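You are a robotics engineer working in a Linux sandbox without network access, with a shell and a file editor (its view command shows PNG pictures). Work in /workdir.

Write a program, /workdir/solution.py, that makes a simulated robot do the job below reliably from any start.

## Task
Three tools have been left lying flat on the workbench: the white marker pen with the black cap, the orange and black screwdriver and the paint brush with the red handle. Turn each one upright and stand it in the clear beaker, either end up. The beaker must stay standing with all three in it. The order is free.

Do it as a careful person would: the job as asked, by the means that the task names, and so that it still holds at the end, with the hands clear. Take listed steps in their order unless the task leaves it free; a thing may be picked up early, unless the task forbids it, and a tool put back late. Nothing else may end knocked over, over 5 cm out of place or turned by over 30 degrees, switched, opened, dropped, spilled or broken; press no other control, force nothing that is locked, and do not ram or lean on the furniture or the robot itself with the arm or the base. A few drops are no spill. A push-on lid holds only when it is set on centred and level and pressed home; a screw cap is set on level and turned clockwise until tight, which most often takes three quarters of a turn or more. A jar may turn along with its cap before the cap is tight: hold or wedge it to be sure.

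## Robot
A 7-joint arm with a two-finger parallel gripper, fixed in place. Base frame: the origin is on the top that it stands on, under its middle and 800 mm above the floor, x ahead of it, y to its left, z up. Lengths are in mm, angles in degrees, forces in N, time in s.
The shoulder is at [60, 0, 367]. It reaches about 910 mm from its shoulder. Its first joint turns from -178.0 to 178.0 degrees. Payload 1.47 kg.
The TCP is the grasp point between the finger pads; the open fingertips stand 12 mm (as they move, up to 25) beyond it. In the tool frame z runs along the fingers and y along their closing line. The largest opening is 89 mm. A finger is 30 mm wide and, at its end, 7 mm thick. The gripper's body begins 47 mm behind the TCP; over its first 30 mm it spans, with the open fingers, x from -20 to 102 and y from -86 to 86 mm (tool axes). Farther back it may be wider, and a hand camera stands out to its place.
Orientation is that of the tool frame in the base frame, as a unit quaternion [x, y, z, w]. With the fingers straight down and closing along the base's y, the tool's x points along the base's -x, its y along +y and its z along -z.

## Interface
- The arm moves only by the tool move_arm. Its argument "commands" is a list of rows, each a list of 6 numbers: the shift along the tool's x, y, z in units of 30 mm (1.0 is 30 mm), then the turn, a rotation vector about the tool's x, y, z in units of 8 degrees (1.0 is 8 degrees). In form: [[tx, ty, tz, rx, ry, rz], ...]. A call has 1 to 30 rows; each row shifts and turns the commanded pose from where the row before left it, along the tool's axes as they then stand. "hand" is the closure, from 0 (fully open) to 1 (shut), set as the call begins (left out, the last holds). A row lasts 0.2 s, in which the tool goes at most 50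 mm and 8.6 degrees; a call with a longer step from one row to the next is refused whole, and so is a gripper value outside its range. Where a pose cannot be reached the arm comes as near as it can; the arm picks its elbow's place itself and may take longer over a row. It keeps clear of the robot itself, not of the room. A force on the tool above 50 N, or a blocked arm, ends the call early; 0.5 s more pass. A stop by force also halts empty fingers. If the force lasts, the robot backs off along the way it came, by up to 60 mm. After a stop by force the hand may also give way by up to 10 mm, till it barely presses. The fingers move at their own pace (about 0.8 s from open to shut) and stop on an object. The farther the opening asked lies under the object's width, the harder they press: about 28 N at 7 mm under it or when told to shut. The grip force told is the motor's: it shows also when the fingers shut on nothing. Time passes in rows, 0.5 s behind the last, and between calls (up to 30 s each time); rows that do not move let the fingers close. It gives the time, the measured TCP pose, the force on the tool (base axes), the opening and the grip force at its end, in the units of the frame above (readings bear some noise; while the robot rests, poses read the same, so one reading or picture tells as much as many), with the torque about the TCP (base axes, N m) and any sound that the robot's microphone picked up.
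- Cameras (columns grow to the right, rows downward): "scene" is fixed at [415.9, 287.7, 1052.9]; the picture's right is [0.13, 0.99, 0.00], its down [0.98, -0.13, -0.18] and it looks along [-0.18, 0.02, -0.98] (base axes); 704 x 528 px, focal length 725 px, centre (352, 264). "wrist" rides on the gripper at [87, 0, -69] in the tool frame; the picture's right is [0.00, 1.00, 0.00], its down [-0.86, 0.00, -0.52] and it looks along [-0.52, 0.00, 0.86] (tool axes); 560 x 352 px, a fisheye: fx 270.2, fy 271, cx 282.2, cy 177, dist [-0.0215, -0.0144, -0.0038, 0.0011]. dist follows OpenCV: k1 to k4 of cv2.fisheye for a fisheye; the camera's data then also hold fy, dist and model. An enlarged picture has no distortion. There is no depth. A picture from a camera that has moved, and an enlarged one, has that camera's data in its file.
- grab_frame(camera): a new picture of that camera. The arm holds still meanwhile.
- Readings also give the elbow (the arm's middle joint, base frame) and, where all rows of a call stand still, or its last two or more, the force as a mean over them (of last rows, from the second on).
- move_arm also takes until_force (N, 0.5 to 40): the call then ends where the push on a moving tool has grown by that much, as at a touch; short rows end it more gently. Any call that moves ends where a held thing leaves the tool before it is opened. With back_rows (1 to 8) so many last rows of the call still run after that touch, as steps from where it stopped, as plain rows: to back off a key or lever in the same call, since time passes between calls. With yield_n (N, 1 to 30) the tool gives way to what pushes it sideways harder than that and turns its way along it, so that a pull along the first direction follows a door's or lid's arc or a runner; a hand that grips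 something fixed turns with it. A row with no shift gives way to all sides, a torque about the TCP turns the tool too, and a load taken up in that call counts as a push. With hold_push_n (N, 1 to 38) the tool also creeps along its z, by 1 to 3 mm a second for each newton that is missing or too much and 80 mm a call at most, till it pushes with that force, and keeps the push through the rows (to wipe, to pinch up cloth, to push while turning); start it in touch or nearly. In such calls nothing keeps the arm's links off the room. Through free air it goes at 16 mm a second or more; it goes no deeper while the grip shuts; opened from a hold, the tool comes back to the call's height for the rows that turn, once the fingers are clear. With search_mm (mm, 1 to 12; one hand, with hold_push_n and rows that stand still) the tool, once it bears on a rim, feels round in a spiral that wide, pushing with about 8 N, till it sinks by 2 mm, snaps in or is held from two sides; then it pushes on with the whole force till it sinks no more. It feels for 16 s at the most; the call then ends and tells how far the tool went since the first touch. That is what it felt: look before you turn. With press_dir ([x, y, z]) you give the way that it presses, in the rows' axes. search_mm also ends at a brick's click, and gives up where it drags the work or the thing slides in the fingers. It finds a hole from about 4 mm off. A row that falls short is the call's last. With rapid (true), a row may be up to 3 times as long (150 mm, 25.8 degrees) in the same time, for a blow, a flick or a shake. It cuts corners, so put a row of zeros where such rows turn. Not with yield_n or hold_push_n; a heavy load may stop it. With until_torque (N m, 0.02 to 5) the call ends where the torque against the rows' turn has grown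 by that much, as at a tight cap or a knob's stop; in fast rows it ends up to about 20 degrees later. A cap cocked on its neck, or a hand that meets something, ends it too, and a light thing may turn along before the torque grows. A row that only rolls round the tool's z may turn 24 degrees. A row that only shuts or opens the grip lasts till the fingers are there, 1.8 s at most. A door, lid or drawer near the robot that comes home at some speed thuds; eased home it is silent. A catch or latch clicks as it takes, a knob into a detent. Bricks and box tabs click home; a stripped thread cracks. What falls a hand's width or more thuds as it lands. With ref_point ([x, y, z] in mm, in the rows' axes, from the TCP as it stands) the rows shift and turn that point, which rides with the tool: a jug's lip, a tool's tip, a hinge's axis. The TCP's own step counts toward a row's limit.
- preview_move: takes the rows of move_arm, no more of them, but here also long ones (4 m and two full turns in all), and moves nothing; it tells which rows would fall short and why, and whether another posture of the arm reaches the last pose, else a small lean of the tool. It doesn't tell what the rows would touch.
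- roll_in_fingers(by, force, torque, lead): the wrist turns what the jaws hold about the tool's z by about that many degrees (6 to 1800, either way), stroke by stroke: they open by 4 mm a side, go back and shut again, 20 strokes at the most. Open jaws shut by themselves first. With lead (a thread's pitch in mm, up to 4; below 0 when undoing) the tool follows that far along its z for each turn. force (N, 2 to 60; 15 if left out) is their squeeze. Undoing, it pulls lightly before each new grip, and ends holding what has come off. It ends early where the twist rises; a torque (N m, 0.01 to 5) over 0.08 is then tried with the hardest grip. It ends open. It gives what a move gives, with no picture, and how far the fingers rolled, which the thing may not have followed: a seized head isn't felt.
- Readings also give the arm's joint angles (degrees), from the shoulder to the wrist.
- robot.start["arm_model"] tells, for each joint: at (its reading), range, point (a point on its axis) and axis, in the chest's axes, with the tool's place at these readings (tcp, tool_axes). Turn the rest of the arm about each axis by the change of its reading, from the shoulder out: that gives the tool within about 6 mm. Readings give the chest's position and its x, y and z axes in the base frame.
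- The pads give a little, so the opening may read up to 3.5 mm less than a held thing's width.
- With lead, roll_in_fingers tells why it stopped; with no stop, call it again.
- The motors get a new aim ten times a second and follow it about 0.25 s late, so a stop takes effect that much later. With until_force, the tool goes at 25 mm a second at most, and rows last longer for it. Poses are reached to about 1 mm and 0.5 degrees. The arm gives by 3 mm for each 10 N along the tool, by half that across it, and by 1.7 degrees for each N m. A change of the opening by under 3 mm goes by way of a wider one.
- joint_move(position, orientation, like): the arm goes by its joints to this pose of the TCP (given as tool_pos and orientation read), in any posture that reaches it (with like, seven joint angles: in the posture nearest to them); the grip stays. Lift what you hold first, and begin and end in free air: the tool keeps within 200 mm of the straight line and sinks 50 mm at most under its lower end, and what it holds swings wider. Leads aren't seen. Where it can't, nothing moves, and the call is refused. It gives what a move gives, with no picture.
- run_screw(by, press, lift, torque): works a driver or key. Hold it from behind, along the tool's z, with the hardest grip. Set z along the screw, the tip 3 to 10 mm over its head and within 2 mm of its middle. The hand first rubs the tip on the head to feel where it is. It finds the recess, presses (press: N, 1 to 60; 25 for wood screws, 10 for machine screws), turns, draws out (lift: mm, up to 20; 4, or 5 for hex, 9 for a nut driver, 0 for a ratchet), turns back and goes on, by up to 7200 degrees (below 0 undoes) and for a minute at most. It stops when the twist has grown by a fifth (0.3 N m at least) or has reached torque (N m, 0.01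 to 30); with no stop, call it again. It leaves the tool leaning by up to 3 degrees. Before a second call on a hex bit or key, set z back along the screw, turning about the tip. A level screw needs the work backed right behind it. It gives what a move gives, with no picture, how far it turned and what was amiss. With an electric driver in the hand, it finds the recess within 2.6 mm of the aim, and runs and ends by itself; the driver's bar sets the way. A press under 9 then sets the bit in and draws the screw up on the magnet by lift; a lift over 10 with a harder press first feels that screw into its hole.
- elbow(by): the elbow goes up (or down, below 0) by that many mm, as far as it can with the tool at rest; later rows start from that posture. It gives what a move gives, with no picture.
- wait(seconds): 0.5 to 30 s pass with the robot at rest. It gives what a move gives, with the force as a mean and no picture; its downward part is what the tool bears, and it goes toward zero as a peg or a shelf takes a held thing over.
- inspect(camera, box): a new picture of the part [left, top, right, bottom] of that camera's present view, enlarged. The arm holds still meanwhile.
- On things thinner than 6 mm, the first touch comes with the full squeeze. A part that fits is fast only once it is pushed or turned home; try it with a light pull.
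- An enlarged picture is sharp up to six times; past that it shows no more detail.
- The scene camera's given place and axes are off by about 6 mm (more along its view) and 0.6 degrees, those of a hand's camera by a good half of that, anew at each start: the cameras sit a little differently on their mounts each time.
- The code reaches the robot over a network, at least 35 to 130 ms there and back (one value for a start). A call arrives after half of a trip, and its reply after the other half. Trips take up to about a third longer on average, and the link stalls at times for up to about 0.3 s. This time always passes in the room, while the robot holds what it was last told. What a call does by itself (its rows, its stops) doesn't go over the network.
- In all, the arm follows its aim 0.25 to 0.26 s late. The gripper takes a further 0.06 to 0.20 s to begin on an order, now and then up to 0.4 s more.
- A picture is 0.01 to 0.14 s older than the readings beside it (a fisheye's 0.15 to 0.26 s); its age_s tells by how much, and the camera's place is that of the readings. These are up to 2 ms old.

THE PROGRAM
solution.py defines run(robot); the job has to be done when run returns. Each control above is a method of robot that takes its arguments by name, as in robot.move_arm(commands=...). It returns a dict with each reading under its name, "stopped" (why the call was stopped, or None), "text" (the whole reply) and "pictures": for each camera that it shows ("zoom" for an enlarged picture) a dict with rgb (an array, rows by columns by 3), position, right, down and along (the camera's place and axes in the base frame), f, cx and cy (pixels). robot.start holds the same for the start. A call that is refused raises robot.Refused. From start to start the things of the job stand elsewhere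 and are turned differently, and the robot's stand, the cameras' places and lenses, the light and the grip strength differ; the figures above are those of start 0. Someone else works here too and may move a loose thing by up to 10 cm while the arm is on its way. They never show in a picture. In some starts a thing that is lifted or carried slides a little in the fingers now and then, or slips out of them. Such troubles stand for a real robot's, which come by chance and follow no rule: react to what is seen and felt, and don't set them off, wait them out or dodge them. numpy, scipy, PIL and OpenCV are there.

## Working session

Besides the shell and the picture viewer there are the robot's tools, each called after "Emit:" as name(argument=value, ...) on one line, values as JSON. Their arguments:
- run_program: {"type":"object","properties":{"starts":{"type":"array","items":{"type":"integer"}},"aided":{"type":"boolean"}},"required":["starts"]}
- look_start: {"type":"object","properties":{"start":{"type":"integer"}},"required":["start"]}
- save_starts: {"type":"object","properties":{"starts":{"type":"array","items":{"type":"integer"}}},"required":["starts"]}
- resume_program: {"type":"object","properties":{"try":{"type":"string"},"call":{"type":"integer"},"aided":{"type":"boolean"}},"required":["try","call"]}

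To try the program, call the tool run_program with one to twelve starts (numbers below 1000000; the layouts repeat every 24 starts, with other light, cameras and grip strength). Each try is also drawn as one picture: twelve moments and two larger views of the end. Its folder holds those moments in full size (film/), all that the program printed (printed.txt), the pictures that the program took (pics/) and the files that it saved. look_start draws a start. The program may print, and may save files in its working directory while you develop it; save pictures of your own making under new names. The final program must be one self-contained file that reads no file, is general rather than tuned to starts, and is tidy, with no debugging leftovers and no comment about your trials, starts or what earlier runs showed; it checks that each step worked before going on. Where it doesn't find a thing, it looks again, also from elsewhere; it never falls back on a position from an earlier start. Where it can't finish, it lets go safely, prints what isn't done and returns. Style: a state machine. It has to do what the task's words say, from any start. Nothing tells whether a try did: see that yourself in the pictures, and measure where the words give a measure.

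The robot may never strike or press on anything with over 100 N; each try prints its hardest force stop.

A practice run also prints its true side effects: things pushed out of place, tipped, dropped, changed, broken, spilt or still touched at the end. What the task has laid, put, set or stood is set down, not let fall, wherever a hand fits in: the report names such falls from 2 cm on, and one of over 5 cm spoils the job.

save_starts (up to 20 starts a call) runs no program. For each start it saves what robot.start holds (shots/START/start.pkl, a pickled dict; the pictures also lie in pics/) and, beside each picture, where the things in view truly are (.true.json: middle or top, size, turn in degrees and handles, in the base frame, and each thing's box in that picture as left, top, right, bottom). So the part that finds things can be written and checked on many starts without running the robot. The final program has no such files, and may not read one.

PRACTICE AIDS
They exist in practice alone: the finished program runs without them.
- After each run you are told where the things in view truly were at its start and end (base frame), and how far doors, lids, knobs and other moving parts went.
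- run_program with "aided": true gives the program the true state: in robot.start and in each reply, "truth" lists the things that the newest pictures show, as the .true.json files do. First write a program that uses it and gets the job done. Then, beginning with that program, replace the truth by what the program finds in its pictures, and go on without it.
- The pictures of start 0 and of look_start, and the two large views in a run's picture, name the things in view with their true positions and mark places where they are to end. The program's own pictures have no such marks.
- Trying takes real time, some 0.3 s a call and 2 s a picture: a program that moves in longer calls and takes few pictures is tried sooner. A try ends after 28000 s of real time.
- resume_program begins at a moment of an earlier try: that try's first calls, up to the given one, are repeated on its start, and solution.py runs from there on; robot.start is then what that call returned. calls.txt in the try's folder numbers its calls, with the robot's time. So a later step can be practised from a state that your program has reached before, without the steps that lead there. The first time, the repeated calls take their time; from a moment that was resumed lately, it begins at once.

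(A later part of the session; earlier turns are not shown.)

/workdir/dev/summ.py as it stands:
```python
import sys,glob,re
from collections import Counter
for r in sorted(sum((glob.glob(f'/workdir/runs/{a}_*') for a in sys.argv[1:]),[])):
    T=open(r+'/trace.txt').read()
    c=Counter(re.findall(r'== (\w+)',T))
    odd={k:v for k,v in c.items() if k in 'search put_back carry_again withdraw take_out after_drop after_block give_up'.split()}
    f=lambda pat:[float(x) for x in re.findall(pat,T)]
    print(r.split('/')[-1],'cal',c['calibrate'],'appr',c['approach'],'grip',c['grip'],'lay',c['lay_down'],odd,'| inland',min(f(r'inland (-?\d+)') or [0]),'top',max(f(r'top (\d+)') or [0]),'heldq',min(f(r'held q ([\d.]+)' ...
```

Emit:
run_program(starts=[36,37,38,39,40,41], aided=true)

```text
start 36: the program ran to its end; ended at 300 s after 171 calls; force stops 0; side effects: none; picture: runs/022_start36/film.png
truly, at the start (base frame, mm): marker pen middle [459.0, 376.0, 8.0], turned -135.0 degrees; lab beaker middle [304.0, 146.0, 48.0], turned 26.0 degrees; cross screwdriver middle [212.0, 267.0, 15.0], turned 69.0 degrees; grease brush middle [554.0, 538.0, 8.0], turned -175.0 degrees
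truly, at the end (base frame, mm): marker pen middle [309.0, 168.0, 79.0], turned 178.0 degrees; lab beaker middle [304.0, 146.0, 48.0], turned 26.0 degrees; cross screwdriver middle [296.0, 151.0, 105.0], turned -12.0 degrees; grease brush middle [317.0, 133.0, 114.0], turned 126.0 degrees
truly, parts that move: clip jaw turns from 0 (shut) to 20 (open) degrees: -0 at the start, -0 to -0 on the way, -0 at the end; clip jaw turns from 0 (shut) to 20 (open) degrees: -0 at the start, -0 to -0 on the way, -0 at the end; clip jaw turns from 0 (shut) to 20 (open) degrees: -0 at the start, -0 to -0 on the way, -0 at the end; parts scale tare button slides from 0 (shut) to 2 (open) mm: -0 at the start, -0 to -0 on the way, -0 at the end; clip jaw turns from 0 (shut) to 20 (open) degrees: -0 at the start, -0 to -0 on the way, -0 at the end
{'survey': 6, 'choose': 6, 'calibrate': 1, 'approach': 4, 'grip': 4, 'lay_down': 1, 'let_go': 1, 'carry': 3, 'aim': 3, 'insert': 3, 'release': 3, 'draw_back': 3, 'check': 3, 'finish': 1, 'report': 1} 171 calls

start 37: the program ran to its end; ended at 347 s after 209 calls; force stops 0; side effects: none; picture: runs/022_start37/film.png
truly, at the start (base frame, mm): marker pen middle [459.0, 376.0, 8.0], turned -135.0 degrees; lab beaker middle [209.0, 341.0, 48.0], turned 148.0 degrees; cross screwdriver middle [297.0, 297.0, 15.0], turned -139.0 degrees; grease brush middle [551.0, 542.0, 8.0], turned 41.0 degrees; housing lid middle [576.0, 138.0, 56.0], turned -140.0 degrees; clip jaw middle [428.0, 6.0, 13.0], turned to -0.0 degrees (shut 0.0, open 20.0); spacer middle [571.0, -23.0, 13.0], turned -55.0 degrees; spacer middle [541.0, -57.0, 13.0], turned -15.0 degrees; spacer tray middle [523.0, -42.0, 7.0], turned -131.0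 degrees; spacer middle [510.0, -92.0, 13.0], turned 25.0 degrees; housing lid middle [495.0, 212.0, 56.0], turned -132.0 degrees; clip jaw middle [432.0, 93.0, 13.0], turned to -0.0 degrees (shut 0.0, open 20.0); mounting clip middle [421.0, 18.0, 10.0], turned -60.0 degrees; mounting clip middle [445.0, 92.0, 10.0], turned 175.0 degrees; module housing middle [580.0, 142.0, 26.0], turned -140.0 degrees; nut middle [667.0, 32.0, 18.0], turned -110.0 degrees
truly, at the end (base frame, mm): marker pen middle [211.0, 321.0, 79.0], turned -148.0 degrees; lab beaker middle [210.0, 342.0, 48.0], turned 148.0 degrees; cross screwdriver middle [201.0, 340.0, 105.0], turned 17.0 degrees; grease brush middle [220.0, 355.0, 114.0], turned -142.0 degrees; marker cap middle [222.0, 328.0, 27.0], turned -148.0 degrees
truly, parts that move: clip jaw turns from 0 (shut) to 20 (open) degrees: -0 at the start, -0 to -0 on the way, -0 at the end; clip jaw turns from 0 (shut) to 20 (open) degrees: -0 at the start, -0 to -0 on the way, -0 at the end; clip jaw turns from 0 (shut) to 20 (open) degrees: -0 at the start, -0 to -0 on the way, -0 at the end; parts scale tare button slides from 0 (shut) to 2 (open) mm: -0 at the start, -0 to -0 on the way, -0 at the end; clip jaw turns from 0 (shut) to 20 (open) degrees: -0 at the start, -0 to -0 on the way, -0 at the end
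The marker pen has slipped out of the fingers.
{'survey': 8, 'choose': 8, 'calibrate': 1, 'approach': 6, 'grip': 6, 'lay_down': 2, 'let_go': 2, 'carry': 3, 'aim': 3, 'insert': 3, 'release': 3, 'draw_back': 3, 'check': 5, 'after_drop': 1, 'after_block': 1, 'finish': 1, 'report': 1} 209 calls

start 38: the program ran to its end; ended at 310 s after 171 calls; force stops 0; side effects: none; picture: runs/022_start38/film.png
truly, at the start (base frame, mm): marker pen middle [459.0, 375.0, 8.0], turned -135.0 degrees; lab beaker middle [542.0, 413.0, 48.0], turned -139.0 degrees; cross screwdriver middle [261.0, 301.0, 15.0], turned 45.0 degrees; grease brush middle [503.0, 547.0, 8.0], turned -152.0 degrees
truly, at the end (base frame, mm): marker pen middle [560.0, 427.0, 79.0], turned -35.0 degrees; lab beaker middle [543.0, 413.0, 48.0], turned -138.0 degrees; cross screwdriver middle [550.0, 406.0, 105.0], turned 144.0 degrees; grease brush middle [526.0, 417.0, 114.0], turned -15.0 degrees
truly, parts that move: parts scale tare button slides from 0 (shut) to 2 (open) mm: -0 at the start, -0 to -0 on the way, -0 at the end; clip jaw turns from 0 (shut) to 20 (open) degrees: -0 at the start, -0 to -0 on the way, -0 at the end; clip jaw turns from 0 (shut) to 20 (open) degrees: -0 at the start, -0 to -0 on the way, -0 at the end; clip jaw turns from 0 (shut) to 20 (open) degrees: -0 at the start, -0 to -0 on the way, -0 at the end; clip jaw turns from 0 (shut) to 20 (open) degrees: -0 at the start, -0 to -0 on the way, -0 at the end
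{'survey': 6, 'choose': 6, 'calibrate': 1, 'approach': 4, 'grip': 4, 'lay_down': 1, 'let_go': 1, 'carry': 3, 'aim': 3, 'insert': 3, 'release': 3, 'draw_back': 3, 'check': 3, 'finish': 1, 'report': 1} 171 calls

start 39: the program ran to its end; ended at 322 s after 196 calls; force stops 0; side effects: none; picture: runs/022_start39/film.png
truly, at the start (base frame, mm): marker pen middle [459.0, 376.0, 8.0], turned -135.0 degrees; lab beaker middle [288.0, 419.0, 48.0], turned -122.0 degrees; cross screwdriver middle [223.0, 243.0, 15.0], turned -35.0 degrees; grease brush middle [537.0, 516.0, 8.0], turned -82.0 degrees; housing lid middle [495.0, 212.0, 56.0], turned -132.0 degrees; housing lid middle [576.0, 138.0, 56.0], turned -140.0 degrees; clip jaw middle [432.0, 93.0, 13.0], turned to -0.0 degrees (shut 0.0, open 20.0); mounting clip middle [445.0, 92.0, 10.0], turned 175.0 degrees; clip jaw middle [355.0, 87.0, 13.0], turned to -0.0 degrees (shut 0.0, open 20.0); clip jaw middle [428.0, 6.0, 13.0], turned to -0.0 degrees (shut 0.0, open 20.0); mounting clip middle [421.0, 18.0, 10.0], turned -60.0 degrees; mounting clip middle [361.0, 99.0, 10.0], turned -115.0 degrees; module housing middle [498.0, 216.0, 26.0], turned -132.0 degrees; module housing middle [580.0, 142.0, 26.0], turned -140.0 degrees; spacer middle [343.0, 11.0, 8.0], turned -95.0 degrees; spacer middle [571.0, -23.0, 13.0], turned -55.0 degrees
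truly, at the end (base frame, mm): marker pen middle [273.0, 401.0, 79.0], turned 146.0 degrees; lab beaker middle [288.0, 418.0, 48.0], turned -122.0 degrees; cross screwdriver middle [280.0, 423.0, 105.0], turned -25.0 degrees; grease brush middle [305.0, 418.0, 114.0], turned 179.0 degrees; housing lid middle [495.0, 212.0, 56.0], turned -132.0 degrees; clip jaw middle [432.0, 93.0, 13.0], turned to -0.0 degrees (shut 0.0, open 20.0); housing lid middle [576.0, 138.0, 56.0], turned -140.0 degrees; clip jaw middle [355.0, 87.0, 13.0], turned to -0.0 degrees (shut 0.0, open 20.0); clip jaw middle [428.0, 6.0, 13.0], turned to -0.0 degrees (shut 0.0, open 20.0); mounting clip middle [445.0, 92.0, 10.0], turned 175.0 degrees; mounting clip middle [361.0, 99.0, 10.0], turned -115.0 degrees; mounting clip middle [421.0, 18.0, 10.0], turned -60.0 degrees; spacer middle [343.0, 11.0, 8.0], turned -95.0 degrees; module housing middle [498.0, 216.0, 26.0], turned -132.0 degrees; module housing middle [580.0, 142.0, 26.0], turned -140.0 degrees; spacer tray middle [523.0, -42.0, 7.0], turned -131.0 degrees
truly, parts that move: clip jaw turns from 0 (shut) to 20 (open) degrees: -0 at the start, -0 to -0 on the way, -0 at the end; clip jaw turns from 0 (shut) to 20 (open) degrees: -0 at the start, -0 to -0 on the way, -0 at the end; clip jaw turns from 0 (shut) to 20 (open) degrees: -0 at the start, -0 to -0 on the way, -0 at the end; parts scale tare button slides from 0 (shut) to 2 (open) mm: -0 at the start, -0 to -0 on the way, -0 at the end; clip jaw turns from 0 (shut) to 20 (open) degrees: -0 at the start, -0 to -0 on the way, -0 at the end
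{'survey': 7, 'choose': 7, 'calibrate': 1, 'approach': 5, 'grip': 5, 'carry': 3, 'aim': 3, 'insert': 3, 'release': 3, 'draw_back': 3, 'check': 5, 'lay_down': 1, 'let_go': 2, 'finish': 1, 'report': 1} 196 calls

start 40: the program ran to its end; ended at 323 s after 194 calls; force stops 0; side effects: none; picture: runs/022_start40/film.png
truly, at the start (base frame, mm): marker pen middle [459.0, 376.0, 8.0], turned -135.0 degrees; lab beaker middle [327.0, 433.0, 48.0], turned 79.0 degrees; cross screwdriver middle [196.0, 211.0, 15.0], turned 69.0 degrees; grease brush middle [478.0, 533.0, 8.0], turned 168.0 degrees
truly, at the end (base frame, mm): marker pen middle [328.0, 456.0, 79.0], turned -174.0 degrees; lab beaker middle [325.0, 433.0, 48.0], turned 80.0 degrees; cross screwdriver middle [317.0, 436.0, 105.0], turned -29.0 degrees; grease brush middle [343.0, 416.0, 114.0], turned -47.0 degrees; housing lid middle [495.0, 212.0, 56.0], turned -132.0 degrees; clip jaw middle [432.0, 93.0, 13.0], turned to -0.0 degrees (shut 0.0, open 20.0); clip jaw middle [355.0, 87.0, 13.0], turned to -0.0 degrees (shut 0.0, open 20.0); housing lid middle [576.0, 138.0, 56.0], turned -140.0 degrees; mounting clip middle [361.0, 99.0, 10.0], turned -115.0 degrees; mounting clip middle [445.0, 92.0, 10.0], turned 175.0 degrees; module housing middle [498.0, 216.0, 26.0], turned -132.0 degrees; mounting clip middle [421.0, 18.0, 10.0], turned -60.0 degrees; clip jaw middle [428.0, 6.0, 13.0], turned to -0.0 degrees (shut 0.0, open 20.0); spacer middle [343.0, 11.0, 8.0], turned -95.0 degrees; module housing middle [580.0, 142.0, 26.0], turned -140.0 degrees; spacer middle [258.0, -25.0, 8.0], turned -135.0 degrees
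truly, parts that move: clip jaw turns from 0 (shut) to 20 (open) degrees: -0 at the start, -0 to -0 on the way, -0 at the end; clip jaw turns from 0 (shut) to 20 (open) degrees: -0 at the start, -0 to -0 on the way, -0 at the end; parts scale tare button slides from 0 (shut) to 2 (open) mm: -0 at the start, -0 to -0 on the way, -0 at the end; clip jaw turns from 0 (shut) to 20 (open) degrees: -0 at the start, -0 to -0 on the way, -0 at the end; clip jaw turns from 0 (shut) to 20 (open) degrees: -0 at the start, -0 to -0 on the way, -0 at the end
{'survey': 8, 'choose': 8, 'calibrate': 1, 'approach': 6, 'grip': 5, 'drag': 1, 'let_go': 2, 'carry': 3, 'aim': 3, 'insert': 3, 'release': 3, 'draw_back': 3, 'check': 4, 'lay_down': 1, 'finish': 1, 'report': 1} 194 calls

start 41: the program ran to its end; ended at 396 s after 241 calls; force stops 0; side effects: none; picture: runs/022_start41/film.png
truly, at the start (base frame, mm): marker pen middle [459.0, 376.0, 8.0], turned -135.0 degrees; lab beaker middle [342.0, 435.0, 48.0], turned 7.0 degrees; cross screwdriver middle [214.0, 267.0, 15.0], turned 58.0 degrees; grease brush middle [548.0, 540.0, 8.0], turned -1.0 degrees
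truly, at the end (base frame, mm): marker pen middle [327.0, 422.0, 79.0], turned 130.0 degrees; lab beaker middle [343.0, 435.0, 48.0], turned 7.0 degrees; cross screwdriver middle [333.0, 444.0, 106.0], turned -2.0 degrees; grease brush middle [337.0, 419.0, 109.0], turned -136.0 degrees
truly, parts that move: clip jaw turns from 0 (shut) to 20 (open) degrees: -0 at the start, -0 to -0 on the way, -0 at the end; parts scale tare button slides from 0 (shut) to 2 (open) mm: -0 at the start, -0 to -0 on the way, -0 at the end; clip jaw turns from 0 (shut) to 20 (open) degrees: -0 at the start, -0 to -0 on the way, -0 at the end; clip jaw turns from 0 (shut) to 20 (open) degrees: -0 at the start, -0 to -0 on the way, -0 at the end; clip jaw turns from 0 (shut) to 20 (open) degrees: -0 at the start, -0 to -0 on the way, -0 at the end
{'survey': 9, 'choose': 9, 'calibrate': 1, 'approach': 7, 'grip': 7, 'drag': 1, 'let_go': 4, 'lay_down': 3, 'carry': 3, 'aim': 3, 'insert': 3, 'release': 3, 'draw_back': 3, 'check': 5, 'finish': 1, 'report': 1} 241 calls
```

View /workdir/runs/022_start41/film.png

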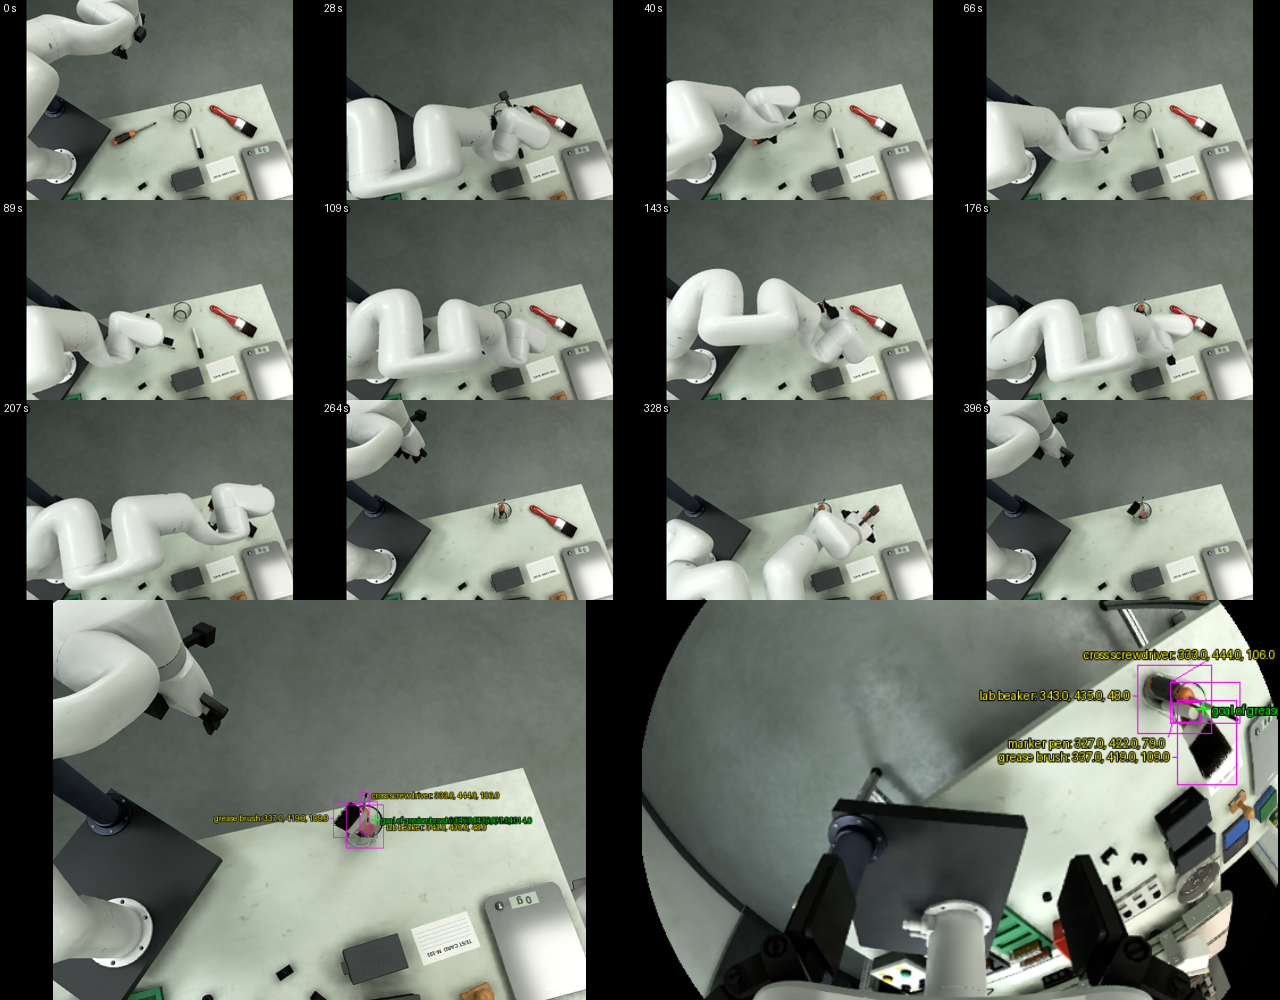

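```bash
cd /workdir; python dev/summ.py 022; ls runs/019_start16; cat runs/019_start16/printed.txt; grep -n "" runs/019_start16/calls.txt | wc -l
```

```text
022_start36 cal 1 appr 4 grip 4 lay 1 {} | inland 87.0 top 263.0 heldq 0.75 standq 0.52 room [3.4] None: 0 0
022_start37 cal 1 appr 6 grip 6 lay 2 {'after_drop': 1, 'after_block': 1} | inland 81.0 top 223.0 heldq 0.71 standq 0.59 room [2.6] None: 0 0
022_start38 cal 1 appr 4 grip 4 lay 1 {} | inland 93.0 top 285.0 heldq 0.67 standq 0.63 room [3.9] None: 1 0
022_start39 cal 1 appr 5 grip 5 lay 1 {} | inland 87.0 top 255.0 heldq 0.73 standq 0.61 room [3.1] None: 1 1
022_start40 cal 1 appr 6 grip 5 lay 1 {} | inland 79.0 top 223.0 heldq 0.75 standq 0.62 room [3.1] None: 1 0
022_start41 cal 1 appr 7 grip 7 lay 3 {} | inland 121.0 top 223.0 heldq 0.73 standq 0.68 room [3.9] None: 1 0
calls.txt
film
film.png
pics
printed.txt
solution.py
The paint brush has slipped out of the fingers.
The step 'withdraw' has failed: the arm fell short
Not done: the screwdriver is not in the beaker; it was not found.
383
```

```bash
cd /workdir; head -5 runs/019_start16/calls.txt | cut -c1-300; grep -n -v -E "grab_frame|inspect|wait" runs/019_start16/calls.txt | cut -c1-200 | sed -n 150,260p
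```

```text
1 2.5 s joint_move
2 2.6 s grab_frame
3 13.3 s move_arm
4 14.4 s wait
5 14.5 s inspect
280:280 467.1 s move_arm
283:283 471.0 s move_arm
286:286 475.1 s move_arm
289:289 478.8 s move_arm
292:292 483.6 s move_arm
295:295 487.7 s move_arm
298:298 494.9 s move_arm
301:301 499.3 s move_arm
304:304 503.6 s move_arm
307:307 507.5 s move_arm
309:309 513.7 s move_arm
311:311 518.9 s move_arm
314:314 522.7 s move_arm
317:317 526.9 s move_arm
320:320 530.4 s move_arm
323:323 535.7 s move_arm
326:326 540.0 s move_arm
329:329 543.8 s move_arm
332:332 547.4 s move_arm
335:335 552.5 s move_arm
338:338 556.9 s move_arm
341:341 562.3 s move_arm
342:342 564.8 s joint_move
345:345 567.1 s move_arm
346:346 571.3 s move_arm
349:349 573.4 s move_arm
350:350 574.2 s move_arm
351:351 575.0 s move_arm
352:352 576.8 s move_arm
353:353 577.8 s move_arm
354:354 579.3 s move_arm
357:357 586.5 s move_arm
360:360 590.8 s move_arm
363:363 593.1 s move_arm
364:364 594.0 s move_arm
365:365 594.8 s move_arm
366:366 598.6 s move_arm
367:367 603.0 s move_arm
370:370 605.5 s move_arm
371:371 609.2 s move_arm
372:372 610.5 s move_arm
373:373 612.3 s move_arm
374:374 613.5 s move_arm
375:375 616.1 s move_arm
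377:377 619.7 s move_arm
380:380 624.1 s move_arm
383:383 628.7 s move_arm
```

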